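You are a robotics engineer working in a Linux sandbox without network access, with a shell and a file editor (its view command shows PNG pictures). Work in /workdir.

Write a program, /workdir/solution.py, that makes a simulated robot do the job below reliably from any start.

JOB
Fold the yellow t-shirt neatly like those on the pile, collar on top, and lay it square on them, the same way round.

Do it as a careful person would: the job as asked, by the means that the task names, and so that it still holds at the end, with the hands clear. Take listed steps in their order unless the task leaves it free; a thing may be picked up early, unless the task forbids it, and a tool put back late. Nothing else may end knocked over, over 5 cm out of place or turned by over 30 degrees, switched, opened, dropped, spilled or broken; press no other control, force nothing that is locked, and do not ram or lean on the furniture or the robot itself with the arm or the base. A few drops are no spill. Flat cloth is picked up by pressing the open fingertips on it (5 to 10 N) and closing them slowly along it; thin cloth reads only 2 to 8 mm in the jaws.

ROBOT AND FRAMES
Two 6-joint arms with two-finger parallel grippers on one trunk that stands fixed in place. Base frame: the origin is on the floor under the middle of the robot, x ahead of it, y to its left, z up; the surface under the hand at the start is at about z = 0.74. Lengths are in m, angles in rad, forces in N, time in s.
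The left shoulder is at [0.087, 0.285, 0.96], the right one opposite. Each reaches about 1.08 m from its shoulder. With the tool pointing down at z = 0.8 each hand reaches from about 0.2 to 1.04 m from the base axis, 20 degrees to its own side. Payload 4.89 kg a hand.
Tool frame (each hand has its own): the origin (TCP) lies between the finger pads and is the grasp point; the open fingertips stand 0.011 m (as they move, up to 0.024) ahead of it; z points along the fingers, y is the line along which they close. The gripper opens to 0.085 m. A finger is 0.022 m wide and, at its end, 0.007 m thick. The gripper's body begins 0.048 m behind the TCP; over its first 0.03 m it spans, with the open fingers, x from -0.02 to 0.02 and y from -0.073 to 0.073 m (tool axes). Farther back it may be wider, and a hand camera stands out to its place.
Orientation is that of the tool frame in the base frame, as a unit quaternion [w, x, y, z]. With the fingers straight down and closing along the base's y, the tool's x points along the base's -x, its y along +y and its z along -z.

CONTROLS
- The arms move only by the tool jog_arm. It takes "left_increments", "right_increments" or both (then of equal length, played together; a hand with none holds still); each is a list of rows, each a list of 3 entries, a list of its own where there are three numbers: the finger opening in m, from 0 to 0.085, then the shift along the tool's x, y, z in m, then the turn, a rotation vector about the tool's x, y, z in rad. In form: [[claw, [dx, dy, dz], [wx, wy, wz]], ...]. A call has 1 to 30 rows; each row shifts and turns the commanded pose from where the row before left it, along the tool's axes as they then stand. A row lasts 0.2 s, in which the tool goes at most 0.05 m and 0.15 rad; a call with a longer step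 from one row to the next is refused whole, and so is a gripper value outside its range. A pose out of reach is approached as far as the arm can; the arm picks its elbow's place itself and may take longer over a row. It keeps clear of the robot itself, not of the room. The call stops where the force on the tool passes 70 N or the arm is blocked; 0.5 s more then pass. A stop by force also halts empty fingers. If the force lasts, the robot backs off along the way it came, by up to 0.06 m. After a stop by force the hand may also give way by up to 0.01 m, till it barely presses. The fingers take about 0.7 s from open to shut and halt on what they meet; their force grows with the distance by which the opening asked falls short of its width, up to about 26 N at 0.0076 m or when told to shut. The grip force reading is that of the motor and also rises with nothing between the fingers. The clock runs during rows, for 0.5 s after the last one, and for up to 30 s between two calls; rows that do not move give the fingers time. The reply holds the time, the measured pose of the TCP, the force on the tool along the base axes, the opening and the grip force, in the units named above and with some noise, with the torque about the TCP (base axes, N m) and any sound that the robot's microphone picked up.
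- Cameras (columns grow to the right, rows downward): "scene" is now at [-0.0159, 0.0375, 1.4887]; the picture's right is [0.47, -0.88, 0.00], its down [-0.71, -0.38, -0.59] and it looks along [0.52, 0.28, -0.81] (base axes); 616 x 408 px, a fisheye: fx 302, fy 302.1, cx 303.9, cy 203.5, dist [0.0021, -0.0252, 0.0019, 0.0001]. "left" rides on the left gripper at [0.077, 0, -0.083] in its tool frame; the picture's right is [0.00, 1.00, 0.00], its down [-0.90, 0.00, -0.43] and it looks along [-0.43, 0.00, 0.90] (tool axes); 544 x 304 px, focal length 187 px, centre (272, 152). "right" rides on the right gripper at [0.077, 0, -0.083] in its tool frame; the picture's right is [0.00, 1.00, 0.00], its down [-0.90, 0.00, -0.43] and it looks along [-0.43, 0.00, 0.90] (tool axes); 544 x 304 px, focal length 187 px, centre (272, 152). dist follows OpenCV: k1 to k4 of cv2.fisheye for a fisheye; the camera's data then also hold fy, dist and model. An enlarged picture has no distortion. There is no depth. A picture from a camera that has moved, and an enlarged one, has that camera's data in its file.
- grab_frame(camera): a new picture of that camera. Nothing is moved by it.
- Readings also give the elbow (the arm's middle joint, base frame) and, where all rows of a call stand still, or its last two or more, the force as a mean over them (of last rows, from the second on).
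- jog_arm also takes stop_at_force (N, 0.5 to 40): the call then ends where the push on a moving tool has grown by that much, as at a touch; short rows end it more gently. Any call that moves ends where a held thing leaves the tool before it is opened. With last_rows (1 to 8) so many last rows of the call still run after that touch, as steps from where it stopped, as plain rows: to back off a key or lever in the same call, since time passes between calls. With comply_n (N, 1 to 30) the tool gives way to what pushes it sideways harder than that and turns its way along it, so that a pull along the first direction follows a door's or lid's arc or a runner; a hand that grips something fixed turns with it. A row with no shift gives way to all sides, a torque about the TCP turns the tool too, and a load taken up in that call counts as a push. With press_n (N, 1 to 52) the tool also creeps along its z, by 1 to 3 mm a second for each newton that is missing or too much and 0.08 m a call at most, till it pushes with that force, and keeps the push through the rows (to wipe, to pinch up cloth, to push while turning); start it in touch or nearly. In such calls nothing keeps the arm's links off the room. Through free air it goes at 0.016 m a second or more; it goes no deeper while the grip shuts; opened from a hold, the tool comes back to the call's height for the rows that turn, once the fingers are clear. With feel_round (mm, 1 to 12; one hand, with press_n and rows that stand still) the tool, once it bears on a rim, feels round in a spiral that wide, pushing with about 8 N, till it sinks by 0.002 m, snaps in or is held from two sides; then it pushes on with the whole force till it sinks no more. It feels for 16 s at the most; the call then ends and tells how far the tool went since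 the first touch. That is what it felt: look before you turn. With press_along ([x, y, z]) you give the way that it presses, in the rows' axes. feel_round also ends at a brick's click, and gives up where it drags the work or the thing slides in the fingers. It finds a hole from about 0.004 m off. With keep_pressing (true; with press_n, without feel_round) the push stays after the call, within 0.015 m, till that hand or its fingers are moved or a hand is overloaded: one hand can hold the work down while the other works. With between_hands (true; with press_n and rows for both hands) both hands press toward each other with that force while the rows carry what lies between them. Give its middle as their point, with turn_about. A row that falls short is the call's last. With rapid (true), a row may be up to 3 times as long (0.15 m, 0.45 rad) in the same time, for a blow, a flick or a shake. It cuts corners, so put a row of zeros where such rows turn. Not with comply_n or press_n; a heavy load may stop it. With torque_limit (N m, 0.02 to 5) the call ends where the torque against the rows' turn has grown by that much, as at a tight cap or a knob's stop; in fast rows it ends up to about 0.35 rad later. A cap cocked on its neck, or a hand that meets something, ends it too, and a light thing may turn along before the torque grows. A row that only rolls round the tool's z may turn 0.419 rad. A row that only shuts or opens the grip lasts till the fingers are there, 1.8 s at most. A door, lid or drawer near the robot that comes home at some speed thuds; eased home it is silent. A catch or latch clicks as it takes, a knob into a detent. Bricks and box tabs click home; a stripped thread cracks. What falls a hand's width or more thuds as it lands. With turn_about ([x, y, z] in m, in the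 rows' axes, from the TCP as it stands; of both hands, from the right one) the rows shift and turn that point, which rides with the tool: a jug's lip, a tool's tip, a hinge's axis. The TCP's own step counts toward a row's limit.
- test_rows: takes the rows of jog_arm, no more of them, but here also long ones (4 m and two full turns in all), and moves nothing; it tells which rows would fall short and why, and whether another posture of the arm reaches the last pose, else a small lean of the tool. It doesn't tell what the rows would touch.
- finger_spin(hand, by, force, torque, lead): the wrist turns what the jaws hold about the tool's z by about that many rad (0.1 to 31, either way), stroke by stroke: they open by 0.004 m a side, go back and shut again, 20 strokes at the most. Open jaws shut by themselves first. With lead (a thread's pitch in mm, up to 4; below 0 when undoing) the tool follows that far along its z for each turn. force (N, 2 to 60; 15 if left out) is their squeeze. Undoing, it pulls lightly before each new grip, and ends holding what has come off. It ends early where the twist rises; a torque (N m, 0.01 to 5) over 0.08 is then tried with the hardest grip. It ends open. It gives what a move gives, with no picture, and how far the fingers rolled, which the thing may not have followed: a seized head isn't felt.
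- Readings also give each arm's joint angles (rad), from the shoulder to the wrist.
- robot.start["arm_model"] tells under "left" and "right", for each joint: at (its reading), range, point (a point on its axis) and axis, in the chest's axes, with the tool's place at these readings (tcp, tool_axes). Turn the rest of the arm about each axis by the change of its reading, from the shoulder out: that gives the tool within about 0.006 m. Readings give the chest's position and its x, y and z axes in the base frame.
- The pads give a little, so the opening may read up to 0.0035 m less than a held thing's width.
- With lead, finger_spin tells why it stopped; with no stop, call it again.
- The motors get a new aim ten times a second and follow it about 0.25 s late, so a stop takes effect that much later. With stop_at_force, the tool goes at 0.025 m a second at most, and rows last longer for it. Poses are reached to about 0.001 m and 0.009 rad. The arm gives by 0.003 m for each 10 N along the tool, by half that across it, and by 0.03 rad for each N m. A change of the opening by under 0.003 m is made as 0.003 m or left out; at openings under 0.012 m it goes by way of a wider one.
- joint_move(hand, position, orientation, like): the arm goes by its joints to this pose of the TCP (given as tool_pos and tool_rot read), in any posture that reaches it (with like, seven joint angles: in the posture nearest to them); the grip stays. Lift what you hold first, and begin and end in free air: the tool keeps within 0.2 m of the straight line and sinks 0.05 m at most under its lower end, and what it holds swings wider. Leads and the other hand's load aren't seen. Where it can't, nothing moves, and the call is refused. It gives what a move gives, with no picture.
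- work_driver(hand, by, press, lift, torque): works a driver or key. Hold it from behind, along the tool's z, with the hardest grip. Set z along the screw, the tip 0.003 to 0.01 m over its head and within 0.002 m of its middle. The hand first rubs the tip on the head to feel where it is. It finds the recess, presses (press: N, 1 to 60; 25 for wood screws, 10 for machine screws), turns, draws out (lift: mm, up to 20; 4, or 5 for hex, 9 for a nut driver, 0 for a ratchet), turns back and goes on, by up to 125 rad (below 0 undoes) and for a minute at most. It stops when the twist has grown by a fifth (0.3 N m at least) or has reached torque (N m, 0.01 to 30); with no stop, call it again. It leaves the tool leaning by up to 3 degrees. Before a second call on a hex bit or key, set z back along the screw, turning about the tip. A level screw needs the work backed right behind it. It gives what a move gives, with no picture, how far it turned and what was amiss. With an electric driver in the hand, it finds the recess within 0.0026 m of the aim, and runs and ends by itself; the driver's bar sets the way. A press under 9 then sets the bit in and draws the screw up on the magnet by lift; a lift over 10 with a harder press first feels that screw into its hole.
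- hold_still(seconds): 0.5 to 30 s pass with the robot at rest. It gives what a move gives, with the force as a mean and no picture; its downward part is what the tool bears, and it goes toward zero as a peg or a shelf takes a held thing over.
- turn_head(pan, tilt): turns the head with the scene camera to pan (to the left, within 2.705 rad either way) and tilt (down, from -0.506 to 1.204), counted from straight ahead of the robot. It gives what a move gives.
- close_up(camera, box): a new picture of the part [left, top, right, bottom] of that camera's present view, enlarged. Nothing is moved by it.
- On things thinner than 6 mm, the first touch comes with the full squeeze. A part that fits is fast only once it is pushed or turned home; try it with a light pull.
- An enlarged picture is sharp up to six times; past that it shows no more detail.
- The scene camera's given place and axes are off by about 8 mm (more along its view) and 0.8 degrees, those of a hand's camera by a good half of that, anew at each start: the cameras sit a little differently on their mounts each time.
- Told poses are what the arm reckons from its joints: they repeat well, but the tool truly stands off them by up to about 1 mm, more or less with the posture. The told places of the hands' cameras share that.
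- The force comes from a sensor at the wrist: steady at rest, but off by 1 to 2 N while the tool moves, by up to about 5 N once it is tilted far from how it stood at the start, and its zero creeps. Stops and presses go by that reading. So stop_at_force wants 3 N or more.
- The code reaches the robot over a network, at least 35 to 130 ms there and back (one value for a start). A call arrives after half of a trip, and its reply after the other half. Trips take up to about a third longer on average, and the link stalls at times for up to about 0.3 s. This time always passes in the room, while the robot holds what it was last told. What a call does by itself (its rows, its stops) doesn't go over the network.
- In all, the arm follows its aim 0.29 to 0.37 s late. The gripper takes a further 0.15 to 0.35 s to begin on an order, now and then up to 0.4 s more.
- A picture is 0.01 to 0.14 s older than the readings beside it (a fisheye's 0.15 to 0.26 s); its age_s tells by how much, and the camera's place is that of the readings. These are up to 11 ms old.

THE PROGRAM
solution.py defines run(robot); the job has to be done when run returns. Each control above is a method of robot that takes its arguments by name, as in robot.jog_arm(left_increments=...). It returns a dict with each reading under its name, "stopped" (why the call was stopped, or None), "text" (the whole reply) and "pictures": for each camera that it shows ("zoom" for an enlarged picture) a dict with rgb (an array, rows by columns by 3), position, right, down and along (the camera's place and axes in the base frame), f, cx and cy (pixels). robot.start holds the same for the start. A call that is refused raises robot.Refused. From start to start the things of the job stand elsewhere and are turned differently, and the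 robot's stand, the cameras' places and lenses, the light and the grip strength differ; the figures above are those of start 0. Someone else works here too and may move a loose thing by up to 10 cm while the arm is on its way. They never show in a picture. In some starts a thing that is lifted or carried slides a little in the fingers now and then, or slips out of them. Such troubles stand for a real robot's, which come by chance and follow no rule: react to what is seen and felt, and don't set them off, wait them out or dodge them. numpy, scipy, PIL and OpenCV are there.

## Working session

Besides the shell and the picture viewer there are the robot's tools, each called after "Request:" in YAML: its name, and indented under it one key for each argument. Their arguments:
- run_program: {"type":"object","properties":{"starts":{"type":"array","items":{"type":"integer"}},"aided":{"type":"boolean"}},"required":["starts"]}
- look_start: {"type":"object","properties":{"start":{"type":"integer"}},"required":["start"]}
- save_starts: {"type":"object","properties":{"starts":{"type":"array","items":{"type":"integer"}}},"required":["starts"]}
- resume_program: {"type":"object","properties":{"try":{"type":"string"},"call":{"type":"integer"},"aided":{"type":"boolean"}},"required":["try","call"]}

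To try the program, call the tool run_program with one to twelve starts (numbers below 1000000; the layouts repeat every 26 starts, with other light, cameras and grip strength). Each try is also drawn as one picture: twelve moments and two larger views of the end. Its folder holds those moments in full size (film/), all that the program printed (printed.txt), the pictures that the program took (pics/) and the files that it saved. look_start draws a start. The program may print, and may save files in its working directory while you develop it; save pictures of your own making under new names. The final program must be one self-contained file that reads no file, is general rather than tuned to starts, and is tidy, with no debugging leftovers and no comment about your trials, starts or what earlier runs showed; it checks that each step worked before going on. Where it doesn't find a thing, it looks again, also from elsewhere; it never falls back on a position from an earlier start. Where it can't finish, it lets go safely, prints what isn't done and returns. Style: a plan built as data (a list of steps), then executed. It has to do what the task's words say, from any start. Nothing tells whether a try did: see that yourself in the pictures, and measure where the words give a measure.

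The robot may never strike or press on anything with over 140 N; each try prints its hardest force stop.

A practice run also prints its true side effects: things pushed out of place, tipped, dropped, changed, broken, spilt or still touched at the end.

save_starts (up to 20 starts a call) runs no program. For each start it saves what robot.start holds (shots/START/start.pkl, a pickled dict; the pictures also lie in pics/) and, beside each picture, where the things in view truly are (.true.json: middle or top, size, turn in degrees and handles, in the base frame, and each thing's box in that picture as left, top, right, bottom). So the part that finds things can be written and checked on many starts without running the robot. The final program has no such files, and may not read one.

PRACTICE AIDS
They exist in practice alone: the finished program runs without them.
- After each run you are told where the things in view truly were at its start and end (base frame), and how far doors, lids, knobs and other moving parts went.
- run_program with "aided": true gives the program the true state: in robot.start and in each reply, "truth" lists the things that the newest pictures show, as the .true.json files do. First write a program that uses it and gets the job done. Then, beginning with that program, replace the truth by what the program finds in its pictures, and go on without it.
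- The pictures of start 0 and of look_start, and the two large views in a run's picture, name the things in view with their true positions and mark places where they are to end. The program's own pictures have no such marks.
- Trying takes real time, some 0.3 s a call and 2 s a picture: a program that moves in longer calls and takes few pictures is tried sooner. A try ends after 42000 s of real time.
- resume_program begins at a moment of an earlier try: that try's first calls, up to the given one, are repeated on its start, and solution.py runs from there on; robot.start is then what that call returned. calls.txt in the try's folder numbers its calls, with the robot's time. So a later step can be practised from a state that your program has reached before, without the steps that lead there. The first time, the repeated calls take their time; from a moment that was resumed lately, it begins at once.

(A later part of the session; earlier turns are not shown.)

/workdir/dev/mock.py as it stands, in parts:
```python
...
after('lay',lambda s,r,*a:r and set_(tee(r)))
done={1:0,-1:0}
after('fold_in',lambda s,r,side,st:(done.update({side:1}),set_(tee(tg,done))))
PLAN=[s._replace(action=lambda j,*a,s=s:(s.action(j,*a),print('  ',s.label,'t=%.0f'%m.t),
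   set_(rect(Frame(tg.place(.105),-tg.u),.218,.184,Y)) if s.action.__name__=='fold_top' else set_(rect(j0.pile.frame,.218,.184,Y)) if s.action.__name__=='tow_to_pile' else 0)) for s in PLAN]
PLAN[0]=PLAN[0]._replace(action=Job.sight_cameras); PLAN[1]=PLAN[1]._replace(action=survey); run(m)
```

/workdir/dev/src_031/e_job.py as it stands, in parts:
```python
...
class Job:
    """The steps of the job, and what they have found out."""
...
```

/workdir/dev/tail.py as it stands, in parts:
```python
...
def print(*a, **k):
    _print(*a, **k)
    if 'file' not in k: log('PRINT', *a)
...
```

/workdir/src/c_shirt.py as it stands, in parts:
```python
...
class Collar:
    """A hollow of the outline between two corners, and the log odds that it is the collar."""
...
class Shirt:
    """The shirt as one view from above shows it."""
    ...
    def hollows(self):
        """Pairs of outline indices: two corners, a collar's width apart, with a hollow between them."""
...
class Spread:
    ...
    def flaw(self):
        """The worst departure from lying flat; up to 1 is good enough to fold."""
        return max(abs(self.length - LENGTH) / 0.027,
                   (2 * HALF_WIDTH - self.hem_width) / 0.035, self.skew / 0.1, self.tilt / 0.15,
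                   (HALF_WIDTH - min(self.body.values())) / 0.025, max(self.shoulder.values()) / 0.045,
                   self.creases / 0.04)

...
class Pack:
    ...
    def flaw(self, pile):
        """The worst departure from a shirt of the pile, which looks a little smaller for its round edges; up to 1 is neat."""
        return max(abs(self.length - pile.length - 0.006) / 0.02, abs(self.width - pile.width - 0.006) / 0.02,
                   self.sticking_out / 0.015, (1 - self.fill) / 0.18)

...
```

```bash
cd /workdir; cat src/e_job.py
```

```text
# ---------------------------------------------------------------- the job

# What a spreading move should leave: the shirt on these spots, longest along this axis, and its top edge if known.
Outcome = namedtuple("Outcome", "spots axis top")


def spots_along(line):
    return [line.place(0.09), line.place(0.34)]


def streak(names, name):
    """How many times in a row the list ends with this name."""
    return len(list(itertools.takewhile(name.__eq__, reversed(names))))


class Job:
    """The steps of the job, and what they have found out."""

    def __init__(self, robot):
        self.robot, self.arms = robot, Arms(robot)
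        self.room = self.pile = self.shirt = self.pack = None
        self.work = None  # where the spread shirt is to lie: from its middle toward its collar
        self.frame = None  # of the shirt as it is being folded: from its near end toward its collar
        self.length = LENGTH
        self.mount = {hand: np.zeros(3) for hand in SIDE}
        self.doubted = False
        self.pinched = {}  # the poses at which the hands last took hold

    # looking

    def sight_cameras(self):
        """Find how each hand's camera sits on its mount, over another background if need be."""
        for hand, side in SIDE.items():
            for spot in ([0.5, 0.2 * side], [0.7, 0.1 * side], None):
                p, picture = self.arms.at[hand], self.robot.grab_frame(camera=hand)["pictures"][hand]
                axes = tool_axes(p)
                error = mount_error(picture, p[:3] - FINGERTIP * axes[:, 2], axes, self.arms.width[hand])
                if error is not None:
                    self.mount[hand] = error
                    break
                if spot:
                    self.arms.travel({hand: view_pose(hand, np.array(spot))})

    def hand_picture(self, hand, box):
        picture = self.robot.close_up(camera=hand, box=box)["pictures"]["zoom"]
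        return {**picture, "position": picture["position"] + self.mount[hand] @ camera_axes(picture)}

    def survey(self):
        """Find the table, the shirt and the pile with the head's camera."""
        self.arms.travel({hand: pose([0.62, 0.3 * side], 0.56, 0, (1.0, 0), 0.085) for hand, side in SIDE.items()})
        pictures = []
        for pan in (0.0, -0.7, 0.7):
            self.robot.turn_head(pan=pan, tilt=0.85)
            self.robot.hold_still(seconds=0.5)
            pictures.append(self.robot.grab_frame(camera="scene")["pictures"]["scene"])
            room = Room(pictures)
            if room.pile is None and self.pile:
                room.pile = self.pile.frame.origin
            if room.shirt is not None and room.pile is not None:
                self.room = room
                return
        raise Trouble("the shirt or the pile is not to be seen on the table")

    def picture_of(self, spot, height=0.0):
        hand = "left" if spot[1] > 0 else "right"
        self.arms.travel({hand: view_pose(hand, np.asarray(spot), height)})
        return self.hand_picture(hand, [122, 0, 422, 168])

    def floor_at(self, place):
        """The height of what lies under the shirt at this place."""
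        u, v = self.pile.frame.measure(place)
        return self.pile.top if abs(u) < self.pile.length / 2 + 0.02 and abs(v) < self.pile.width / 2 + 0.02 else 0.0

    def near_pile(self, place):
        return np.linalg.norm(place - self.pile.frame.origin) < 0.27

    def see_shirt(self, spots, thickness):
        """Look down at the spots, and beyond them where the shirt goes on."""
        centre = np.mean(spots, 0)
        floor = self.floor_at(centre)
        pictures = [self.picture_of(spot, floor) for spot in spots]
        for _ in range(4):
            view = Map(pictures, centre, 0.48, floor + thickness)
            cloth = view.yellow & self.room.map.at(self.room.table, view.xy)
            mask = largest_patch(cloth)
            if view.area(mask) < 0.006:
                break
            cut = view.xy[mask & view.grown(~view.seen, 0.012)]
            if not len(cut):
                return Shirt(view, mask)
            pictures.append(self.picture_of(cut[len(cut) // 2], floor))
        return None

    def look(self, spots, thickness=0.004):
        """See the shirt where it should be, or else search the table for it."""
        self.shirt = self.see_shirt(spots, thickness) if spots else None
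        if self.shirt is None:
            self.survey()
            self.shirt = self.see_shirt([self.room.shirt], thickness)
        if self.shirt is None:
            raise Trouble("the shirt is not in full view")
        return self.shirt

    def take_pile(self, pile):
        """Go by this measure of the pile from now on, and keep the arms out of what may stand behind it."""
        self.pile, frame = pile, pile.frame
        away = frame.v * np.sign(frame.v @ (frame.origin - self.work.origin))
        self.arms.wall = Frame(frame.origin + (pile.width / 2 + 0.17) * away, away)

    def measure_pile(self):
        """Find the pile's place, size, height and collar end from close by, and choose a place to work."""
        near = self.room.pile
        aside = near + 0.16 * unit([0, -near[1]])
        pile = Pile([self.picture_of(spot, 0.04) for spot in (aside, near)], near)
        direction = [-1 if pile.frame.u[0] > 0 else 1, 0]  # the last fold turns the collar about
        self.work = self.room.place_for(FLAT_SHAPE, direction)
        self.take_pile(pile)

    def check_pile(self):
        """See where the pile is now, since it may have been moved."""
        near = self.pile.frame.origin
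        for searched in (False, True):
            try:
                pile = Pile([self.picture_of(near, self.pile.top)], near, self.pile.top)
                if max(abs(pile.length - self.pile.length), abs(pile.width - self.pile.width)) < 0.015:
                    return self.take_pile(pile)
            except Trouble as trouble:
                print(f"While looking at the pile: {trouble}.")
            if not searched:
                self.survey()
                near = self.room.pile
        raise Trouble("the pile is partly hidden")

    # handling

    def check_unmoved(self, hand, place):
        """Make sure that the cloth under a hovering hand still lies as it was seen."""
        view = Map([self.hand_picture(hand, [122, 50, 422, 218])], place, 0.04, self.floor_at(place) + 0.004)
        known = view.yellow | view.blue
        changed = np.mean(view.yellow[known] != self.shirt.view.at(self.shirt.mask, view.xy)[known]) if known.any() else 0
        self.doubted = changed > 0.3 and not self.doubted
        if self.doubted:
            raise Missed("the shirt is not where it was seen")

    def choose(self, candidates, hands=None, allowance=0.015):
        """The first of the candidates (lists of tracks) that the arms can follow, or else the nearest to that."""
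        best, least = None, allowance
        for tracks in candidates:
            option, fault = self.arms.assign(tracks, hands)
            if fault < least:
                best, least = option, fault
            if fault < 0.002:
                break
        return best

    def take_hold(self, option):
        """Follow the tracks (hand: poses) till the fingers are shut on cloth; tell what remains of them."""
        if option is None:
            raise Trouble("the arms cannot do that there")
        arms = self.arms
        hand, poses = next(iter(option.items()))
        shut = first_shut(poses)
        arms.travel({hand: poses[0] for hand, poses in option.items()})
        self.check_unmoved(hand, poses[shut][:2])
        if len(option) == 1 and self.near_pile(poses[shut][:2]):
            arms.move({hand: [np.r_[arms.feel_down(hand, poses[shut - 1])[:6], 0]]})
        else:
            arms.move({hand: poses[1:shut + 1] for hand, poses in option.items()})
            for hand, poses in option.items():
                p = poses[shut]
                if arms.width[hand] < 0.001 and p[2] < TABLE_Z + 0.01:
                    arms.move({hand: pinch(p[:2], p[3], 0.045, p[4:6], hover=0.02)})
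        if min(arms.width[hand] for hand in option) < 0.001:
            raise Missed("the fingers closed on nothing")
        self.pinched = {hand: poses[shut] for hand, poses in option.items()}
        return {hand: poses[shut + 1:] for hand, poses in option.items()}

    def perform(self, option):
        self.arms.move(self.take_hold(option))

    def tauten(self, tracks, most):
        """Part the hands at their tracks' first poses till the cloth between them is just taut; shift the tracks so."""
        arms = self.arms
        apart = unit(tracks["left"][0][:2] - tracks["right"][0][:2])

        def parted(by):
            return {hand: poses + np.r_[by / 2 * SIDE[hand] * apart, np.zeros(5)] for hand, poses in tracks.items()}

        widening = 0.0
        while True:
            if min(arms.width.values()) < 0.001:
                raise Trouble("the cloth slipped out of the fingers")
            tension = np.subtract(arms.reply["right_wrist_force"], arms.reply["left_wrist_force"])[:2] @ apart / 2
            if tension > 2.5 or widening >= most:
                return parted(widening - max(tension - 3, 0) / 400)
            widening += 0.012
            arms.move({hand: poses[:1] for hand, poses in parted(widening).items()})

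    def let_go(self):
        """Bring what hangs in the hands back to where it was taken, open both hands and raise them."""
        arms = self.arms
        for stage in ("return", "lower", "open", "rise"):
            tracks = {}
            for hand, p in arms.at.items():
                q, floor = p.copy(), TABLE_Z + (self.floor_at(p[:2]) if self.pile else 0)
                hanging = p[6] == 0 and p[2] > floor + 0.12 and hand in self.pinched
                if stage == "return" and hanging:
                    q = self.pinched[hand] + 0.08 * np.eye(7)[2]
                elif stage == "lower" and hanging:
                    q[2] = floor + 0.08
                elif stage == "open":
                    q[6] = max(p[6], 0.03)
                elif stage == "rise":
                    q[2] = max(p[2], floor + 0.18)
                if np.any(q != p):
                    tracks[hand] = [q]
            try:
                if tracks:
                    arms.move(tracks)
            except (Trouble, self.robot.Refused) as trouble:
                print(f"While letting go: {trouble}.")

    # spreading

    def drag_by_flap(self, flaps):
        """Let the shirt hang by the first of these flaps that suits an arm, and draw it out in a line."""
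        direction = along(0.45 * np.sign(self.pile.frame.origin[1]))  # on a slant, so that two hands can take it next
        line = Frame(self.work.origin - np.clip(self.work.origin[0] - 0.46, 0.18, 0.22) * direction, direction)
        turns = [wrap(bearing(line.u) - bearing(outward) - 0.15) for _, outward in flaps]
        self.perform(self.choose(drag_out(tip, outward, line, turn, height)
                                 for (tip, outward), least_turn in zip(flaps, turns) for height in (0.57, 0.52, 0.47)
                                 for turn in (least_turn, least_turn - 2 * np.pi * np.sign(least_turn))))
        return Outcome(spots_along(line), line.u, None)

    def free_collar(self, collar):
        """Draw the collar away from the rest, so that nothing lies under the shoulders."""
        option = self.choose([[draw_aside(collar.free_grip(), collar.frame.u, 0.14)]])
        if option:
            self.perform(option)
            top = Frame(collar.frame.place(0.12), collar.frame.u)
            middle = Frame(self.shirt.middle + 0.06 * top.u, top.v)
            return Outcome([middle.place(-0.11), middle.place(0.11)], top.v, top)
        return None

    def lay(self, grips, outward, ways, slack, opening=0.03):
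        """Draw the shirt out by two grips in the first of the ways (target and flip) that the arms can; tell the target."""
        spreads = (0.2, 0.35) if np.linalg.norm(grips[0].place - grips[1].place) < 0.19 else (0, 0.2)
        for target, flip in ways:
            option = self.choose(lay_out(grips, outward, flip, target, spread, opening) for spread in spreads)
            if option:
                tracks = self.take_hold(option)
                self.arms.move({hand: poses[:4] for hand, poses in tracks.items()})
                tracks = self.tauten({hand: poses[3:] for hand, poses in tracks.items()}, slack)
                self.arms.move({hand: poses[1:] for hand, poses in tracks.items()})
                return target
        return None

    def face_down_ways(self, heading, face_up):
        """Ways to lay the shirt face down at the work place, ever farther off this heading."""
        for swerve in (0, 0.5, -0.5, 1.0, -1.0, 1.5, -1.5, 1.9, -1.9):
            direction = along(bearing(heading) + swerve)
            yield Frame(self.work.origin - LENGTH / 2 * direction, direction), -1 if face_up else 1

    def lay_by_top(self, grips, outward, face_up):
        line = self.lay(grips, outward, self.face_down_ways(self.work.u, face_up), 0.07)
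        return line and Outcome(spots_along(line), line.u, Frame(line.place(LENGTH), line.u))

    def lay_by_hem(self, spread):
        ways = self.face_down_ways(-self.work.u, self.shirt.disc.any())
        line = self.lay(spread.hem_grips(), -spread.frame.u, ways, 2 * HALF_WIDTH + 0.01 - spread.hem_width)
        return line and Outcome(spots_along(line), line.u, Frame(line.place(0.02), -line.u))

    def lay_by_ends(self, ends):
        """Stretch the shirt between its two ends and draw it out sideways, so that its top edge comes free."""
        across = unit(ends[0] - ends[1])
        outward = left_of(across)
        grips = [Grip(end - side * 0.011 * across, outward, 0.085) for end, side in zip(ends, (1, -1))]
        places = (self.room.place_for(WIDE_SHAPE, along(side * angle))
                  for angle in (1.1, 2.04, 0.7, 2.44, 0.3, 2.84) for side in (1, -1))
        ways = ((Frame(place.place(-0.165), place.u), 1 if place.u @ outward > 0 else -1) for place in places)
        line = self.lay(grips, outward, ways, SPAN + 0.03 - np.linalg.norm(ends[0] - ends[1]), 0.04)
        return line and Outcome([line.place(0.22, -0.13), line.place(0.22, 0.13)], line.v, Frame(line.place(0.35), line.u))

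    def fit_to_fold(self, spread, lays):
        """Whether the shirt lies well enough; the more lays it has had, the less is asked."""
        in_place = spread.frame.u @ self.work.u > 0.95 and np.linalg.norm(self.shirt.middle - self.work.origin) < 0.09
        sleeves_out = min(spread.sleeve.values()) > HALF_WIDTH + 0.07 - 0.025 * lays
        return in_place and sleeves_out and not self.shirt.disc.any() and spread.flaw() < 0.7 + 0.15 * lays

    def spreading_moves(self, collar, spread, axis, made):
        """The moves (name, method, arguments) that suit the shirt as it lies, the best first, after those just made."""
        shirt, last, lays = self.shirt, made[-1] if made else None, streak(made, "shoulders")
        ends = shirt.ends(axis)
        if len(made) < 10 and not any(map(self.near_pile, shirt.outline[::10])):
            by_shoulders = spread and ("shoulders", self.lay_by_top, spread.top_grips(), spread.frame.u, shirt.disc.any())
            if collar and spread.drawn_out and lays < 3:
                yield by_shoulders
            if collar and not spread.drawn_out:
                if collar.depth() < 0.2 and last != "collar":
                    yield "collar", self.free_collar, collar
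                if made.count("neck") < 3:
                    yield "neck", self.lay_by_top, collar.shoulder_grips(), collar.frame.u, collar.face_up
            if spread and spread.hem_free and last != "hem":
                yield "hem", self.lay_by_hem, spread
            if spread and spread.drawn_out and lays < 2:
                yield by_shoulders
            if last == "ends" and shirt.area < 0.07:  # an end held two corners, so a third one stands out
                yield "flap", self.drag_by_flap, [shirt.side_corner(ends)] + shirt.flaps()[:3]
            if last and np.linalg.norm(ends[0] - ends[1]) > 0.42 and streak(made, "ends") < 2:
                yield "ends", self.lay_by_ends, ends
        yield "flap", self.drag_by_flap, shirt.flaps()[:4]

    def spread_out(self):
        """Draw the shirt out by whatever lies free of it, till it lies flat and face down."""
        outcome, made = None, []
        for attempt in range(ROUNDS):
            if outcome:
                self.look(outcome.spots)
            else:
                self.look([self.room.shirt] if self.shirt is None else None)
            top = outcome and outcome.top
            collar = self.shirt.collar(top.origin if top and made[-1] != "ends" else None)
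            top = collar.frame if collar else top
            spread = top and Spread(self.shirt, top)
            if collar and self.fit_to_fold(spread, min(made.count("shoulders"), 3)):
                self.frame, self.length = spread.frame, spread.length
                return
            try:
                for name, method, *arguments in self.spreading_moves(collar, spread, outcome.axis if outcome else UP[:2], made):
                    result = method(*arguments)
                    if result:
                        outcome, made = result, [name] if name == "flap" else made + [name]
                        break
            except Trouble as trouble:
                print(f"While spreading the shirt: {trouble}.")
                self.let_go()
                if not isinstance(trouble, Missed):
                    outcome, made = None, []
        raise Trouble("the shirt would not lie flat")

    # folding

    def fold_in(self, side, stations):
        """Fold one side over the back, holding its edge at these stations along the shirt."""
        frame, half = self.frame, self.pile.width / 2 + 0.009
        stations = sorted(stations, key=lambda u: frame.place(u)[0])
        edges, ahead = self.shirt.extent(frame, side, stations), frame.u * np.sign(frame.u[0])
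        leans = ((0, 0), (0, 0.35), (0.4, 0.35), (-0.4, 0), (0.7, 0.7))  # of the near hand and the far one
        self.perform(self.choose(([fold_over(frame.place(u, side * edge), -side * frame.v, edge - half, hover, lean * ahead)
                                   for u, edge, lean in zip(stations, edges, pair)]
                                  for pair in leans for hover in (0.13, 0.05)), allowance=0.035))

    def fold_side(self, side):
        self.fold_in(side, [0.03, self.length - 0.095])

    def check_side(self, side):
        """See that the folded side is straight, tuck in what sticks out, and set the frame by it."""
        half = self.pile.width / 2 + 0.003
        stations = np.arange(0.015, self.length - 0.03, 0.01)
        for tucks in range(3):
            shirt, frame = self.look(spots_along(self.frame), 0.007), self.frame
            slope, offset = shirt.side_edge(frame, side, stations)
            if abs(slope) > 0.12 or abs(side * (offset + slope * self.length / 2) - half) > 0.025:
                raise Trouble("the side is not folded where it should be")
            excess = shirt.extent(frame, side, stations) - side * (offset + slope * stations)
            if excess.min() < -0.022:
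                raise Trouble("the folded side is crooked")
            if excess.max() < 0.014:
                if side == 1:
                    self.frame = Frame(frame.place(0, offset - half), frame.u + slope * frame.v)
                return
            if tucks < 2:
                self.fold_in(side, [stations[np.argmax(excess)]])
        raise Trouble("something sticks out of the folded side")

    def check_strip(self):
        """Set the frame on the middle line of the strip that both side folds have left."""
        stations = np.arange(0.04, self.length - 0.05, 0.01)
        (slope, left), (other_slope, right) = (self.shirt.side_edge(self.frame, side, stations) for side in (1, -1))
        width = left - right + (slope - other_slope) * self.length / 2
        axis = Frame(self.frame.place(0, (left + right) / 2), self.frame.u + (slope + other_slope) / 2 * self.frame.v)
        across = Frame(axis.origin, axis.v)
        hem = -np.median(self.shirt.extent(across, 1, [-0.06, -0.05, 0.05, 0.06]))
        self.frame, self.length = Frame(axis.place(hem), axis.u), axis.measure(self.shirt.cells)[0].max() - hem
        if abs(width - self.pile.width) > 0.022 or abs(slope - other_slope) > 0.1 or abs(self.length - LENGTH) > 0.035:
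            raise Trouble("the folded sides leave no even strip")

    def fold_top(self):
        strip = self.frame
        tops = {v: self.shirt.extent(Frame(strip.origin, strip.v), -1, [v])[0] for v in (0.068, -0.068)}
        self.perform(self.choose(fold_top_down(strip, self.length, tops, spread) for spread in (0.15, 0.25, 0.35)))

    def check_pack(self):
        """See that the shirt is now a rectangle of the pile's size."""
        self.pack = Pack(self.look([self.frame.place(self.length / 4)], 0.016))
        if self.pack.flaw(self.pile) > 1.25:  # drawing it along smooths it a little
            raise Trouble("the folded shirt is not square and of the pile's size")
        if self.near_pile(self.pack.frame.origin):
            raise Trouble("the folded shirt lies too near the pile to be drawn onto it")

    # stacking

    def tow_to_pile(self):
        pack, pile = self.pack, self.pile
        hand = "left" if pile.frame.origin[1] > 0 else "right"
        path = best_tow_path(hand, pack, pile, np.sign(self.arms.wall.u @ pile.frame.v), self.room)
        self.perform(self.choose([tow_onto_pile(self.arms, hand, *path, pile)], [hand], 0.025))

    def check_stack(self):
        """See that the shirt is still neat, and that no edge of the pile is far from its own."""
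        pile = self.pile
        shirt = self.look([pile.frame.origin], 0.018)
        pack, view = Pack(shirt), shirt.view
        if pack.flaw(pile) > 1:
            raise Trouble("the shirt is no longer neat")
        bare = Pile.patch(view, pile.frame.origin) & ~view.grown(largest_patch(shirt.mask, convex=True), 0.025)
        if pack.misfit(pile) > 0.028 or view.area(bare) > 0.0005:
            raise Trouble("the shirt is off the pile's edges")

    def clear_hands(self):
        self.arms.travel({})


ROUNDS, SETBACKS = 14, 4

# After a trouble in a step, the plan goes on at the step that it names.
Step = namedtuple("Step", "label purpose action arguments after_trouble")
PLAN = [
    Step("cameras", "sight the hands' cameras", Job.sight_cameras, (), "cameras"),
    Step("room", "find the table, the shirt and the pile", Job.survey, (), "room"),
    Step("pile", "measure the pile", Job.measure_pile, (), "room"),
    Step("spread", "spread the shirt flat and face down", Job.spread_out, (), "spread"),
    Step("left", "fold the left side in", Job.fold_side, (1,), "spread"),
    Step("left?", "find the left fold straight", Job.check_side, (1,), "spread"),
    Step("right", "fold the right side in", Job.fold_side, (-1,), "left?"),
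    Step("right?", "find the right fold straight", Job.check_side, (-1,), "spread"),
    Step("strip?", "find the strip even", Job.check_strip, (), "spread"),
    Step("top", "fold the collar down to the hem", Job.fold_top, (), "right?"),
    Step("pile?", "find the pile again", Job.check_pile, (), "spread"),
    Step("pack?", "find the shirt neatly folded", Job.check_pack, (), "spread"),
    Step("stack", "draw it onto the pile", Job.tow_to_pile, (), "pile?"),
    Step("stack?", "find it square on the pile", Job.check_stack, (), "spread"),
    Step("clear", "take the hands clear", Job.clear_hands, (), "clear"),
]


def run(robot):
    job, index, setbacks = Job(robot), 0, 0
    while index < len(PLAN):
        step = PLAN[index]
        try:
            step.action(job, *step.arguments)
            index += 1
        except (Trouble, robot.Refused) as trouble:
            print(f"Could not {step.purpose}: {trouble}.")
            job.let_go()
            setbacks += 1
            if setbacks > SETBACKS:
                print("Not done: " + "; ".join(step.purpose for step in PLAN[index:]) + ".")
                return
            index = [step.label for step in PLAN].index(step.after_trouble)
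    print("Done: the folded shirt lies on the pile.")
```

```bash
cd /workdir; cat dev/tail.py; echo ------; cat dev/e9.py; echo -----; cat dev/t15.py; echo ----; cat dev/ed.py; echo ---; cat dev/rows.py; echo ---; cat dev/pk.py; echo ---; cat dev/p2.py; ls runs | tail -30
```

```text
# ================================================================ development only
import glob, json, os, pickle, re, sys, time, traceback
np.set_printoptions(precision=3, suppress=True, linewidth=200)
exec(open('/workdir/dev/draw.py').read())
T0 = time.time()
def log(*a):
    with open('log.txt', 'a') as f: print(f'[{time.time()-T0:5.0f}]', *a, file=f)
def START(): return int(re.search(r'start(\d+)', os.getcwd()).group(1))
_print = print
def print(*a, **k):
    _print(*a, **k)
    if 'file' not in k: log('PRINT', *a)
class Spy:
    def __init__(s, r): s.r = r; s.start = r.start; s.Refused = r.Refused; s.tee = None; s.truth = {}; s.n = 0; s.see(r.start)
    def see(s, rep):
        for t in rep.get('truth') or []:
            s.truth[t['name']] = t
            if 'yellow' in t['name']: s.tee = t
    def __getattr__(s, n):
        f = getattr(s.r, n)
        def g(**k):
            rep = f(**k); s.see(rep); s.n += 1
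            if n in ('jog_arm', 'hold_still'):
                log(f"  #{s.n} t={rep.get('time_s')}", *[f"{h[0]}:{np.array(rep.get(h+'_tool_pos'))} F{rep.get(h+'_wrist_force')} w{rep.get(h+'_grip_width')}" for h in SIDE], rep['stopped'] or '')
            return rep
        return g
NS = [0]; NOW = ['']
def save(name, im):
    NS[0] += 1; cv2.imwrite(f'v{NS[0]:02d}_{name}.png', np.ascontiguousarray(getattr(im, 'im', im)[..., ::-1]))
def shot(robot, name, P, half=0.22, cam='scene'):
    p = robot.grab_frame(camera=cam)['pictures'][cam]; u = project(p, np.array(P)); H, W = p['rgb'].shape[:2]
    k = half*p['f']/np.linalg.norm(np.array(P)-p['position'])
    box = [max(0, u[0]-k), max(0, u[1]-k), min(W, u[0]+k), min(H, u[1]+k)]
    if box[2]-box[0] < 10 or box[3]-box[1] < 10: save(name, p['rgb']); return p
    z = robot.close_up(camera=cam, box=[int(b) for b in box])['pictures']['zoom']; save(name, z['rgb']); return z
def wrap_method(cls, name, after=None, before=None):
    f = getattr(cls, name)
    def g(self, *a, **k):
        if before: before(self, *a, **k)
        r = f(self, *a, **k)
        if after:
            try: after(self, r, *a, **k)
            except Exception: log(traceback.format_exc())
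        return r
    setattr(cls, name, g)
def after_look(job, shirt, *a, **k):
    with open(f'look{NS[0]+1:02d}_{NOW[0]}.pkl', 'wb') as f:
        pickle.dump(dict(pictures=shirt.view.pictures, middle=shirt.middle, args=a, tee=job.robot.tee, frame=job.frame and (job.frame.origin, job.frame.u), length=job.length,
                         pile=job.pile and (job.pile.frame.origin, job.pile.frame.u, job.pile.length, job.pile.width, job.pile.top), work=job.work and (job.work.origin, job.work.u), n=job.robot.n), f)
    v = Map(shirt.view.pictures, shirt.middle, 0.32, shirt.view.height); d = Draw(v, 560).grid().text(f'call {job.robot.n}')
    if job.robot.tee:
        for j, p in enumerate(job.robot.tee['own_corners']): d.dot(p, r=1, t=j)
        d.dot(job.robot.tee['neck'], (0, 0, 255), 2)
    save(NOW[0], d); log('LOOK', NS[0], 'call', job.robot.n, 'area', round(shirt.area, 3), job.robot.tee)
def after_pile(job, *a):
    p = job.pile; v = Map(p.pictures[-1:], p.frame.origin, 0.2, p.top - 0.008)
    d = Draw(v, 560).grid().line(p.frame.place(np.array([1, 1, -1, -1])*p.length/2, np.array([1, -1, -1, 1])*p.width/2), (0, 0, 0), True).line([p.frame.origin, p.frame.place(0.04)], (0, 0, 0))
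    with open(f'pile{NS[0]+1:02d}.pkl', 'wb') as f: pickle.dump(dict(pictures=p.pictures, near=job.room.pile, work=job.work and (job.work.origin, job.work.u), shirt=job.room.shirt, truth=job.robot.truth), f)
    save('pile', d); log('PILE', p.frame.origin, p.frame.u, round(p.length, 3), round(p.width, 3), round(p.top, 3), np.array(p.scores), {k: t for k, t in job.robot.truth.items() if 'yellow' not in k})
def show(x):
    return {k: (round(float(v), 3) if np.isscalar(v) else {s: np.round(q, 3).tolist() for s, q in v.items()} if isinstance(v, dict) else (v.origin, v.u) if isinstance(v, Frame) else '') for k, v in vars(x).items() if k not in ('shirt', 'ends')}
wrap_method(Job, 'see_shirt', lambda job, r, *a: r and after_look(job, r, *a))
wrap_method(Job, 'lay', lambda job, r, *a: log('LAID', r and (r.origin, r.u)), lambda job, g, o, *a: log('LAY', sys._getframe(2).f_code.co_name, g, o))
wrap_method(Job, 'take_hold', before=lambda job, o: log('PERFORM', o and {h: p[1] for h, p in o.items()}))
wrap_method(Spread, '__init__', lambda s, r, *a: log('SPREAD', show(s), 'flaw', round(s.flaw(), 2)))
wrap_method(Pack, '__init__', lambda s, r, *a: log('PACK', show(s)))
wrap_method(Pack, 'misfit', lambda s, r, p: print('Offset', np.array([*p.frame.measure(s.frame.origin), s.frame.u @ p.frame.v, s.length, s.width, s.flaw(p), r])))
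wrap_method(Shirt, 'collar', lambda s, r, *a: log('COLLAR', r and show(r)))
def traced(step):
    def action(job, *a):
        NOW[0] = step.action.__name__; log('STEP', step.purpose, 'call', job.robot.n)
        r = step.action(job, *a)
        if step.action.__name__ in ('measure_pile', 'check_pile'): after_pile(job)
        return r
    return step._replace(action=action)
PLAN = [traced(s) for s in PLAN]
_run = run
def main(robot): _run(robot)
def run(robot):
    try: main(Spy(robot))
    except Exception:
        log(traceback.format_exc()); print('EXC', traceback.format_exc().splitlines()[-1])

wrap_method(Job, 'free_collar', before=lambda job, c: log('LAY lay_by_peel'))
------
ROUNDS, SETBACKS = 8, 0
-----
src=open('dev/t13.py').read().split('def one')[0]; exec(src)
def setup(n):
    j=Job(R()); j.room=room_of(n); c,u=LAY[n][:2]; fr=Frame(c,u)
    j.pile=types.SimpleNamespace(frame=fr,length=0.216,width=0.178,top=0.038)
    direction=[-1 if fr.u[0]>0 else 1,0]; w=j.work=j.room.place_for(FLAT_SHAPE,direction)
    away=fr.v*np.sign(fr.v@(fr.origin-w.origin)); j.arms.wall=Frame(fr.origin+0.259*away,away)
    return j,Frame(w.place(-LENGTH/2),w.u)
def detail(j,o):
    rest={h:j.arms.rest_pose(h) for h in SIDE}
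    for ps in zip(*o.values()):
        P={**rest,**dict(zip(o,ps))}; po={h:Posture(h,p) for h,p in P.items()}
        print(round(1000*j.arms.fault(P)),'gap',round(gap_between(*[q.spheres() for q in po.values()]),3),*[(h,P[h],round(po[h].strain,3),round(po[h].roll,2),round(j.arms.intrusion(po[h].spheres()),3)) for h in o])
if __name__=='__main__':
  j,tg=setup(19); fr=j.pile.frame
  pk=types.SimpleNamespace(frame=Frame(tg.place(0.105),-tg.u),length=0.218,width=0.183); hand='right'; side=np.sign(j.arms.wall.u@fr.v)
  a,b=corner_grips(hand,pk,j.pile,side); P,H=best_tow_path(hand,a,b,j.room,j.pile); tr=tow_onto_pile(j.arms,hand,P,H,j.pile)
  detail(j,j.arms.assign(tr,[hand])[0])
  j,tg=setup(12); s=1
  for sp in (0,0.3): detail(j,j.arms.assign([fold_over(tg.place(u,s*e),-s*tg.v,e-0.098,sp*np.sign(0.2-u)*tg.u) for u,e in((0.03,0.157),(0.335,0.21))])[0])
----
A,B,C,D,E=['/workdir/src/'+n+'.py' for n in('a_motion','b_vision','c_shirt','d_tracks','e_job')]
def sub(f,a,b):
    s=open(f).read(); assert s.count(a)==1,(f,a,s.count(a)); open(f,'w').write(s.replace(a,b))
def between(f,a,b,new):
    s=open(f).read(); i=s.index(a); j=s.index(b,i) if b else len(s); open(f,'w').write(s[:i]+new+s[j:])
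---
"""one row of looks a start: rows.py RUN [size] [pattern] [first run] [count]"""
__name__='x'; exec(open('/workdir/dev/mine.py').read())
size=int(sys.argv[2]) if len(sys.argv)>2 else 220; pat=sys.argv[3] if len(sys.argv)>3 else 'spread|flat'; rows=[]
runs=sorted(glob.glob(f'runs/{sys.argv[1]}_*'),key=lambda r:int(r.split('start')[1]))
if len(sys.argv)>4: runs=runs[int(sys.argv[4]):][:int(sys.argv[5])]
for run in runs:
    if not os.path.exists(run+'/log.txt'): continue
    row=[]
    for k,L in looks(run).items():
        if not re.search(pat,L['file']) or k==2 or 'check_side' in L['file']: continue
        D=pickle.load(open(L['file'],'rb')); d=Draw(Map(D['pictures'],D['middle'],0.29,D['args'][1]),size); t=D['tee']
        if t: d.dot(t['neck'],(0,0,255),2); [d.dot(p,(0,128,0) if j<2 else (255,0,255),2) for j,p in enumerate(t['own_corners'])]
        d.text(f"{run.split('start')[1]}/{k} {t['lies_open'] if t else ''}",0)
        for h,p in (L['act'] or {}).items(): d.dot(p[:2],(255,0,0),2)
        if L['note']: d.text(L['note'],size//16-2)
        row.append(d.im)
    if row: rows.append(row[:1900//size])
n=max(map(len,rows)); sheet([i for r in rows for i in r+[np.zeros_like(r[0])]*(n-len(r))],n)
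---
"""strip, pack and stack of each start: pk.py RUN [size]"""
__name__='x'; exec(open('/workdir/dev/mine.py').read())
size=int(sys.argv[2]) if len(sys.argv)>2 else 310; cols=[]
for run in sorted(glob.glob(f'runs/{sys.argv[1]}_*'),key=lambda r:int(r.split('start')[1])):
    if not os.path.exists(run+'/log.txt'): continue
    LL=looks(run); col=[]
    if not any('check_pack' in L['file'] for L in LL.values()): continue
    for pat,half in (('check_side',0.25),('check_pack',0.16),('check_stack',0.18)):
        ks=[k for k,L in LL.items() if pat in L['file']]
        if not ks: col.append(np.zeros((size,size,3),np.uint8)); continue
        L=LL[ks[-1]]; D=pickle.load(open(L['file'],'rb')); h=D['args'][1]+(D['pile'][4] if 'stack' in pat else 0)
        d=Draw(Map(D['pictures'],D['middle'],half,h,0.001),size).text(f"{run.split('start')[1]}/{ks[-1]}",0); t=D['tee']
        if t: d.dot(t['neck'],(0,0,255),2); [d.dot(p,(0,128,0) if j<2 else (255,0,255),2) for j,p in enumerate(t['own_corners'])]
        for hh,p in (L['act'] or {}).items(): d.dot(p[:2],(255,0,0),2)
        if 'stack' in pat:
            o,u,l,w,_=D['pile']; d.line(Frame(o,u).place(np.array([1,1,-1,-1])*0.229/2,np.array([1,-1,-1,1])*0.189/2),(0,0,0),True)
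        col.append(d.im)
    cols.append(np.vstack(col))
sheet(cols,min(len(cols),1900//size))
---
"""p2.py RUN: true measures of the pack and the stack"""
exec(open('/workdir/dev/lib.py').read())
import pickle
LAY=pickle.load(open('dev/layouts.pkl','rb'))
for run in sorted(glob.glob(f'runs/{sys.argv[1]}_*'),key=lambda r:int(r.split('start')[1])):
    n=int(run.split('start')[1])
    for f in sorted(glob.glob(run+'/look*check_pack*')+glob.glob(run+'/look*check_stack*')):
        D=pickle.load(open(f,'rb')); t=D['tee']
        if not t: continue
        c=np.array(t['corners'])[:,:2]; s=sorted([np.linalg.norm(c[1]-c[0]),np.linalg.norm(c[2]-c[1])]); fr=Frame(*LAY[n%26][:2])
        e=max([c[1]-c[0],c[2]-c[1]],key=lambda e:abs(unit(e)@fr.u)); ang=np.degrees(np.arctan((e@fr.v)/(e@fr.u)))
        hem=np.mean(t['own_corners'][:2],0)[:2]; nk=np.array(t['neck'][:2])
        print(n,f.split('/')[-1][4:-4],'size',np.round(s,3),'top',t['top_z'],'mid z',t['centre'][2],*(['off',np.round(fr.measure(c.mean(0)),3),'ang',round(ang,1),'neck',np.round(fr.measure(nk),3),'hem',np.round(fr.measure(hem),3)] if 'stack' in f else []))
025_start33
025_start34
025_start36
025_start38
025_start40
025_start45
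025_start47
026_start28
027_start28
028_start28
029_start28
030_start28
031_start28
032_start52
032_start54
032_start58
032_start59
032_start60
032_start61
032_start64
032_start66
032_start68
032_start69
032_start71
032_start75
033_start0
033_start1
034_start0
034_start7
035_start7
```

```bash
cd /workdir; (timeout 500 python3 dev/mock.py 3 > /tmp/m3.txt 2>&1 &) ; timeout 500 python3 dev/mock.py 12 > /tmp/m12.txt 2>&1; tail -n 30 /tmp/m3.txt; echo; head -n 20 /tmp/m12.txt
```

```text
lay t=1014
lay t=1037
lay t=1057
lay t=1080
lay t=1105
lay t=1128
lay t=1147
lay t=1170
lay t=1195
drag_by_flap t=1216
lay t=1240
lay t=1266
lay t=1292
Could not spread the shirt flat and face down: the shirt would not lie flat.
lay t=1313
lay t=1336
lay t=1359
lay t=1378
lay t=1401
lay t=1426
lay t=1449
lay t=1468
lay t=1491
lay t=1516
drag_by_flap t=1537
lay t=1561
lay t=1588
lay t=1613
Could not spread the shirt flat and face down: the shirt would not lie flat.
Not done: spread the shirt flat and face down; fold the left side in; find the left fold straight; fold the right side in; find the right fold straight; find the strip even; fold the collar down to the hem; find the pile again; find the shirt neatly folded; draw it onto the pile; find it square on the pile; take the hands clear.

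   pile t=4
drag_by_flap t=25
lay t=51
lay t=55
lay t=71
lay t=79
lay t=79
lay t=96
lay t=102
lay t=117
lay t=126
lay t=126
lay t=142
lay t=148
lay t=163
lay t=172
lay t=172
lay t=188
lay t=195
lay t=210
```

```bash
cd /workdir; cat > dev/mock2.py <<'EOF'
s=open('/workdir/dev/mock.py').read()
s=s.replace("done={1:0,-1:0}","""done={1:0,-1:0}
np.set_printoptions(precision=3,suppress=True)
_c=Shirt.collar
def c(self,e=None):
    r=_c(self,e); print('collar',r and round(r.odds,2),'hollows',[(round(Collar(self,*h).odds,2)) for h in self.hollows()],'area',round(self.area,3),'disc',self.disc.any()); return r
Shirt.collar=c
_f=Job.fit_to_fold
def f(self,sp,l):
    r=_f(self,sp,l); print('fit',r,round(sp.flaw(),2),sp.length,sp.hem_width,sp.sleeve,sp.creases,sp.shoulder,sp.frame.u,self.shirt.middle,self.work.origin); return r
Job.fit_to_fold=f
ROUNDS,SETBACKS=4,0
""")
exec(s)
EOF
timeout 500 python3 dev/mock2.py 3; head -n 12 dev/t13.py
```

```text
   pile t=3
collar None hollows [] area 0.037 disc False
drag_by_flap t=20
collar None hollows [] area 0.055 disc True
lay t=43
collar 4.33 hollows [np.float64(4.33)] area 0.148 disc False
fit False 0.35 0.4254083487666283 0.31133116942298195 {1: np.float64(0.2501834339838125), -1: np.float64(0.250950640097887)} 0.0 {1: np.float64(0.0158584570738452), -1: np.float64(0.015000020634523048)} [0.454 0.891] [0.636 0.05 ] [0.6 0. ]
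lay t=70
collar 4.11 hollows [np.float64(4.11), np.float64(2.28)] area 0.148 disc False
fit False 0.36 0.42522409240385023 0.3125527014019799 {1: np.float64(0.2508636097748969), -1: np.float64(0.2486352132788078)} 0.0 {1: np.float64(0.016026050555304483), -1: np.float64(0.014939747005431103)} [ 0.322 -0.947] [ 0.602 -0.006] [0.6 0. ]
lay t=95
Could not spread the shirt flat and face down: the shirt would not lie flat.
Not done: spread the shirt flat and face down; fold the left side in; find the left fold straight; fold the right side in; find the right fold straight; find the strip even; fold the collar down to the hem; find the pile again; find the shirt neatly folded; draw it onto the pile; find it square on the pile; take the hands clear.
"""offline: can the arms do every move in every layout?"""
exec(open('/workdir/dev/lib.py').read())
import pickle,time,types
from multiprocessing import Pool
LAY=pickle.load(open('dev/layouts.pkl','rb'))
class R:
    start={h+k:v for h in SIDE for k,v in (('_tool_pos',np.array([0.5,0.3*SIDE[h],1.0])),('_tool_rot',[0,0,1,0]),('_grip_width',0.085))}
    Refused=KeyError
def room_of(n):
    for run in sorted(glob.glob('runs/02*')+glob.glob('runs/01[789]*'))[::-1]:
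        if int(run.split('start')[1])%26==n:
            fs=sorted(glob.glob(run+'/pics/*scene*.png'))
```

```bash
cd /workdir; for r in runs/032_* runs/025_*; do echo "$r: $(grep -hE 'LAY |LAID|PRINT' $r/log.txt | sed -E 's/^\[ *[0-9]+\] //' | sed -E 's/LAY ([a-z_]+) .*\] (\[[^]]*\])$/\1 from \2/; s/LAID \(array\([^)]*\), array\(([^)]*)\)\)/to \1;/' | cut -c1-70 | tr '\n' ' ')"; done; cat dev/t18.py; cat dev/t13.py | sed -n 12,20p
```

```text
runs/032_start52: lay_by_ends from [-0.006  1.   ] to [0.921, 0.389]; lay_by_top from [0.926 0.377] to [-1.,  0.]; lay_by_top from [-0.988  0.154] to [-1.,  0.]; lay_by_top from [-0.995  0.1  ] to [-1.,  0.]; PRINT Offset [ 0.007 -0.005  0.019  0.222  0.167  0.751  0.015] PRINT Done: the folded shirt lies on the pile. 
runs/032_start54: lay_by_ends from [0.08  0.997] PRINT While spreading the shirt: the move was stopped: stopped in row  lay_by_top from [0.051 0.999] to [-0.071, -0.997]; lay_by_ends from [0.073 0.997] PRINT While spreading the shirt: the move was stopped: stopped in row  PRINT While letting go: the left hand fell short. lay_by_ends from [-0.017  1.   ] PRINT While spreading the shirt: the move was stopped: stopped in row  PRINT Could not spread the shirt flat and face down: the shirt or the  PRINT Not done: spread the shirt flat and face down; fold the left sid 
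runs/032_start58: lay_by_ends from [0.063 0.998] PRINT While spreading the shirt: the left hand fell short. lay_by_top from [-0.005  1.   ] to [-1.,  0.]; lay_by_top from [-0.996  0.085] to [-1.,  0.]; lay_by_top from [-0.973  0.233] to [-1.,  0.]; PRINT Could not draw it onto the pile: the shirt is not where it was s PRINT Not done: draw it onto the pile; find it square on the pile; tak 
runs/032_start59: lay_by_ends from [0.012 1.   ] PRINT While spreading the shirt: the move was stopped: stopped in row  lay_by_top from [-0.437  0.9  ] to [-0.54 , -0.841]; lay_by_ends from [-0.001  1.   ] PRINT While spreading the shirt: the left hand fell short. lay_by_ends from [-0.144  0.99 ] PRINT While spreading the shirt: the move was stopped: stopped in row  PRINT Could not spread the shirt flat and face down: the shirt would n PRINT Not done: spread the shirt flat and face down; fold the left sid 
runs/032_start60: lay_by_ends from [0.059 0.998] to [0.362, 0.932]; lay_by_ends from [0.375 0.927] to [0.362, 0.932]; lay_by_top from [-0.934 -0.356] to [-1.,  0.]; lay_by_ends from [0.444 0.896] to [0.362, 0.932]; lay_by_top from [ 0.246 -0.969] to [-1.,  0.]; lay_by_top from [-1.    -0.012] to [-1.,  0.]; lay_by_top from [-0.999 -0.035] to [-1.,  0.]; PRINT Could not spread the shirt flat and face down: the shirt would n PRINT Not done: spread the shirt flat and face down; fold the left sid 
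runs/032_start61: lay_by_ends from [0.039 0.999] PRINT While spreading the shirt: the move was stopped: stopped in row  lay_by_top from [0.104 0.995] to [-1.,  0.]; lay_by_top from [-0.997  0.071] to [-1.,  0.]; lay_by_top from [-0.999  0.049] to [-1.,  0.]; lay_by_top from [-0.997 -0.079] to [-1.,  0.]; PRINT Offset [ 0.009 -0.003 -0.022  0.216  0.174  0.569  0.013] PRINT Done: the folded shirt lies on the pile. 
runs/032_start64: lay_by_ends from [0.076 0.997] to [ 0.921, -0.389]; lay_by_top from [ 0.948 -0.319] to [-0.071, -0.997]; lay_by_top from [-0.095 -0.995] to [-1.,  0.]; lay_by_top from [-0.999 -0.047] to [-1.,  0.]; lay_by_top from [-0.999  0.037] to [-1.,  0.]; PRINT Could not fold the left side in: the arms cannot do that there. PRINT Not done: fold the left side in; find the left fold straight; fo 
runs/032_start66: lay_by_ends from [0.036 0.999] to [0.362, 0.932]; lay_by_ends from [0.391 0.92 ] to [0.362, 0.932]; lay_by_top from [-0.836 -0.548] to [1., 0.]; lay_by_top from [-0.707  0.707] to [0.071, 0.997]; lay_by_top from [0.021 1.   ] to [1., 0.]; lay_by_top from [0.999 0.035] to [1., 0.]; PRINT Offset [-0.003 -0.006 -0.049  0.21   0.182  0.726  0.015] PRINT Done: the folded shirt lies on the pile. 
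runs/032_start68: lay_by_ends from [0.136 0.991] PRINT While spreading the shirt: the left hand fell short. lay_by_top from [-0.001  1.   ] to [1., 0.]; lay_by_ends from [-0.202  0.979] PRINT While spreading the shirt: the left hand fell short. PRINT While letting go: the left hand fell short. lay_by_ends from [0.057 0.998] to [0.362, 0.932]; lay_by_hem from [-0.359 -0.933] to [-1., -0.]; PRINT Could not spread the shirt flat and face down: the shirt would n PRINT Not done: spread the shirt flat and face down; fold the left sid 
runs/032_start69: lay_by_ends from [0.155 0.988] to [0.362, 0.932]; lay_by_top from [ 0.482 -0.876] to [-1.,  0.]; lay_by_top from [-0.996 -0.094] to [-1.,  0.]; PRINT Offset [ 0.009 -0.008 -0.072  0.21   0.178  0.566  0.021] PRINT Done: the folded shirt lies on the pile. 
runs/032_start71: lay_by_ends from [0.076 0.997] PRINT While spreading the shirt: the right hand fell short. lay_by_top from [-0.207  0.978] to [-1.,  0.]; lay_by_top from [-0.988  0.156] to [-1.,  0.]; PRINT Offset [ 0.01   0.001 -0.018  0.205  0.19   0.889  0.021] PRINT Done: the folded shirt lies on the pile. 
runs/032_start75: lay_by_ends from [0.038 0.999] PRINT While spreading the shirt: the left hand fell short. lay_by_top from [-0.06  -0.998] to [-1.,  0.]; lay_by_ends from [0.496 0.868] PRINT While spreading the shirt: the right hand fell short. lay_by_ends from [-0.063  0.998] to [ 0.362, -0.932]; lay_by_ends from [-0.245  0.97 ] to [ 0.362, -0.932]; PRINT Could not spread the shirt flat and face down: the shirt would n PRINT Not done: spread the shirt flat and face down; fold the left sid 
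runs/025_start26: LAY {1: Grip(place=array([0.697, 0.036]), outward=array([-0.152,  0.98 LAY {1: Grip(place=array([ 0.583, -0.1  ]), outward=array([-0.517, -0. LAY {1: Grip(place=array([ 0.614, -0.137]), outward=array([-0.659, -0. LAY {1: Grip(place=array([ 0.609, -0.171]), outward=array([-0.657, -0. LAY {1: Grip(place=array([ 0.593, -0.151]), outward=array([-0.888, -0. PRINT Could not spread the shirt flat and face down: the shirt would n PRINT Not done: spread the shirt flat and face down; fold the left sid 
runs/025_start28: LAY {1: Grip(place=array([ 0.665, -0.002]), outward=array([-0.118,  0. LAY {1: Grip(place=array([ 0.515, -0.199]), outward=array([-0.707, -0. LAY {1: Grip(place=array([ 0.522, -0.216]), outward=array([-0.786, -0. PRINT Could not find it square on the pile: the shirt is no longer nea PRINT Not done: find it square on the pile; take the hands clear; pat. 
runs/025_start29: LAY {1: Grip(place=array([0.619, 0.058]), outward=array([-0.147,  0.98 LAY {-1: Grip(place=array([0.411, 0.036]), outward=array([-1.   , -0.0 LAY {1: Grip(place=array([ 0.438, -0.086]), outward=array([-0.796, -0. LAY {1: Grip(place=array([ 0.446, -0.112]), outward=array([-0.874, -0. LAY {1: Grip(place=array([ 0.75 , -0.029]), outward=array([0.44 , 0.89 PRINT Could not spread the shirt flat and face down: the shirt would n PRINT Not done: spread the shirt flat and face down; fold the left sid 
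runs/025_start30: LAY {1: Grip(place=array([0.599, 0.044]), outward=array([-0.224,  0.97 LAY {1: Grip(place=array([ 0.421, -0.117]), outward=array([-0.156, -0. LAY {1: Grip(place=array([ 0.437, -0.148]), outward=array([-0.606, -0. PRINT Offset [ 0.007 -0.008 -0.072  0.205  0.183  0.836  0.022] PRINT Offset [ 0.005 -0.008 -0.08   0.208  0.182  0.673  0.02 ] PRINT Done: the folded shirt lies on the pile. 
runs/025_start32: LAY {1: Grip(place=array([0.595, 0.037]), outward=array([-0.226,  0.97 PRINT Could not spread the shirt flat and face down: the shirt would n PRINT Not done: spread the shirt flat and face down; fold the left sid 
runs/025_start33: LAY {1: Grip(place=array([0.702, 0.16 ]), outward=array([-0.222,  0.97 PRINT Could not spread the shirt flat and face down: the shirt would n PRINT Not done: spread the shirt flat and face down; fold the left sid 
runs/025_start34: LAY {1: Grip(place=array([0.659, 0.134]), outward=array([-0.197,  0.98 LAY {1: Grip(place=array([ 0.527, -0.057]), outward=array([-0.699, -0. LAY {1: Grip(place=array([ 0.518, -0.079]), outward=array([-0.724, -0. PRINT Could not find the shirt neatly folded: the front of the shirt i PRINT Not done: find the shirt neatly folded; draw it onto the pile; f 
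runs/025_start36: LAY {1: Grip(place=array([0.669, 0.033]), outward=array([-0.236,  0.97 LAY {1: Grip(place=array([ 0.521, -0.116]), outward=array([-0.679, -0. LAY {1: Grip(place=array([ 0.535, -0.146]), outward=array([-0.852, -0. PRINT Could not find it square on the pile: the shirt is no longer nea PRINT Not done: find it square on the pile; take the hands clear; pat. 
runs/025_start38: LAY {1: Grip(place=array([ 0.86 , -0.231]), outward=array([ 0.268, -0. LAY {1: Grip(place=array([ 0.8  , -0.049]), outward=array([-0.151,  0. LAY {1: Grip(place=array([ 0.655, -0.225]), outward=array([-0.898, -0. PRINT Could not spread the shirt flat and face down: the shirt would n PRINT Not done: spread the shirt flat and face down; fold the left sid 
runs/025_start40: LAY {1: Grip(place=array([ 0.725, -0.065]), outward=array([ 0.353, -0. PRINT Could not spread the shirt flat and face down: the shirt would n PRINT Not done: spread the shirt flat and face down; fold the left sid 
runs/025_start45: LAY {1: Grip(place=array([0.664, 0.193]), outward=array([-0.217,  0.97 LAY {1: Grip(place=array([0.516, 0.028]), outward=array([-0.619, -0.78 PRINT Could not find it square on the pile: the front of the shirt is  PRINT Not done: find it square on the pile; take the hands clear; pat. 
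runs/025_start47: LAY {1: Grip(place=array([ 0.734, -0.098]), outward=array([ 0.386, -0. LAY {1: Grip(place=array([0.739, 0.112]), outward=array([0.845, 0.534] PRINT Offset [ 0.001 -0.006  0.01   0.21   0.171  0.595  0.013] PRINT Offset [ 0.    -0.006  0.005  0.211  0.171  0.61   0.012] PRINT Done: the folded shirt lies on the pile. 
"""feasibility of the moves after a drag, on all layouts, with logged shirts turned to the new line"""
exec(open('/workdir/dev/t15.py').read().split("if __name__")[0])
import time
def one(n):
    j,tg=setup(n); got=[]; out=[]
    class Stop(Exception): pass
    def th(o):
        if o is None: raise Trouble
        got.append(o); raise Stop
    j.take_hold=th
    d=along(0.45*np.sign(j.pile.frame.origin[1])); line=Frame(j.work.origin-np.clip(j.work.origin[0]-0.46,0.18,0.22)*d,d)
    def tryit(f,*a):
        try: f(*a); return 'NONE'
        except Stop:
            o=got[-1]; p=list(o.values())[0]; m=np.mean([q[-4][:2]-q[-7][:2] for q in o.values()],0)
            return '%d'%np.degrees(bearing(m))+''.join('%s%.1f'%(h[0],np.linalg.norm(q[:,4:6],axis=1).max()) for h,q in o.items())
        except Trouble: return 'TROUBLE'
    out.append(tryit(j.drag_by_flap,[(j.room.shirt+0.1*along(a),along(a)) for a in(1.5,)]))
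    out.append('m%.2f'%j.room.margin(line.place(np.array([-0.03,-0.03,0.46,0.25,0.25]),np.array([.06,-.06,0,.23,-.23]))).min())
    out.append(tryit(j.lay_by_ends,np.array([line.place(0.44),line.place(-0.01)])))
    for s in (1,-1):
        top=Frame(line.place(0.22,s*0.19),s*line.v)
        for w in (0.08,0.13):
            out.append(tryit(j.lay_by_top,[Grip(top.place(-0.04,k*w),unit(top.u+0.35*k*top.v),0.04) for k in (1,-1)],top.u,s==1))
    return n,out
for r in Pool(2).imap(one,range(26)): print(r[0],*['%-14s'%x for x in r[1]])
            fs=sorted(glob.glob(run+'/pics/*scene*.png'))
            if len(fs)>1: return Room([load(fs[1])])
def one(n):
    j=Job(R()); j.room=room_of(n); c,u=LAY[n][:2]; fr=Frame(c,u)
    j.pile=types.SimpleNamespace(frame=fr,length=0.216,width=0.178,top=0.038)
    direction=[-1 if fr.u[0]>0 else 1,0]; w=j.work=Frame(j.room.work_place(direction),direction)
    away=fr.v*np.sign(fr.v@(fr.origin-w.origin)); j.arms.wall=Frame(fr.origin+0.259*away,away)
    F=lambda *c:min(round(j.arms.assign(t)[1]*1000) for t in c); out=[]
    tg=Frame(w.place(-LENGTH/2),w.u); line=Frame(w.origin-[np.clip(w.origin[0]-0.48,0.17,0.22),0.03],[1,0])
```

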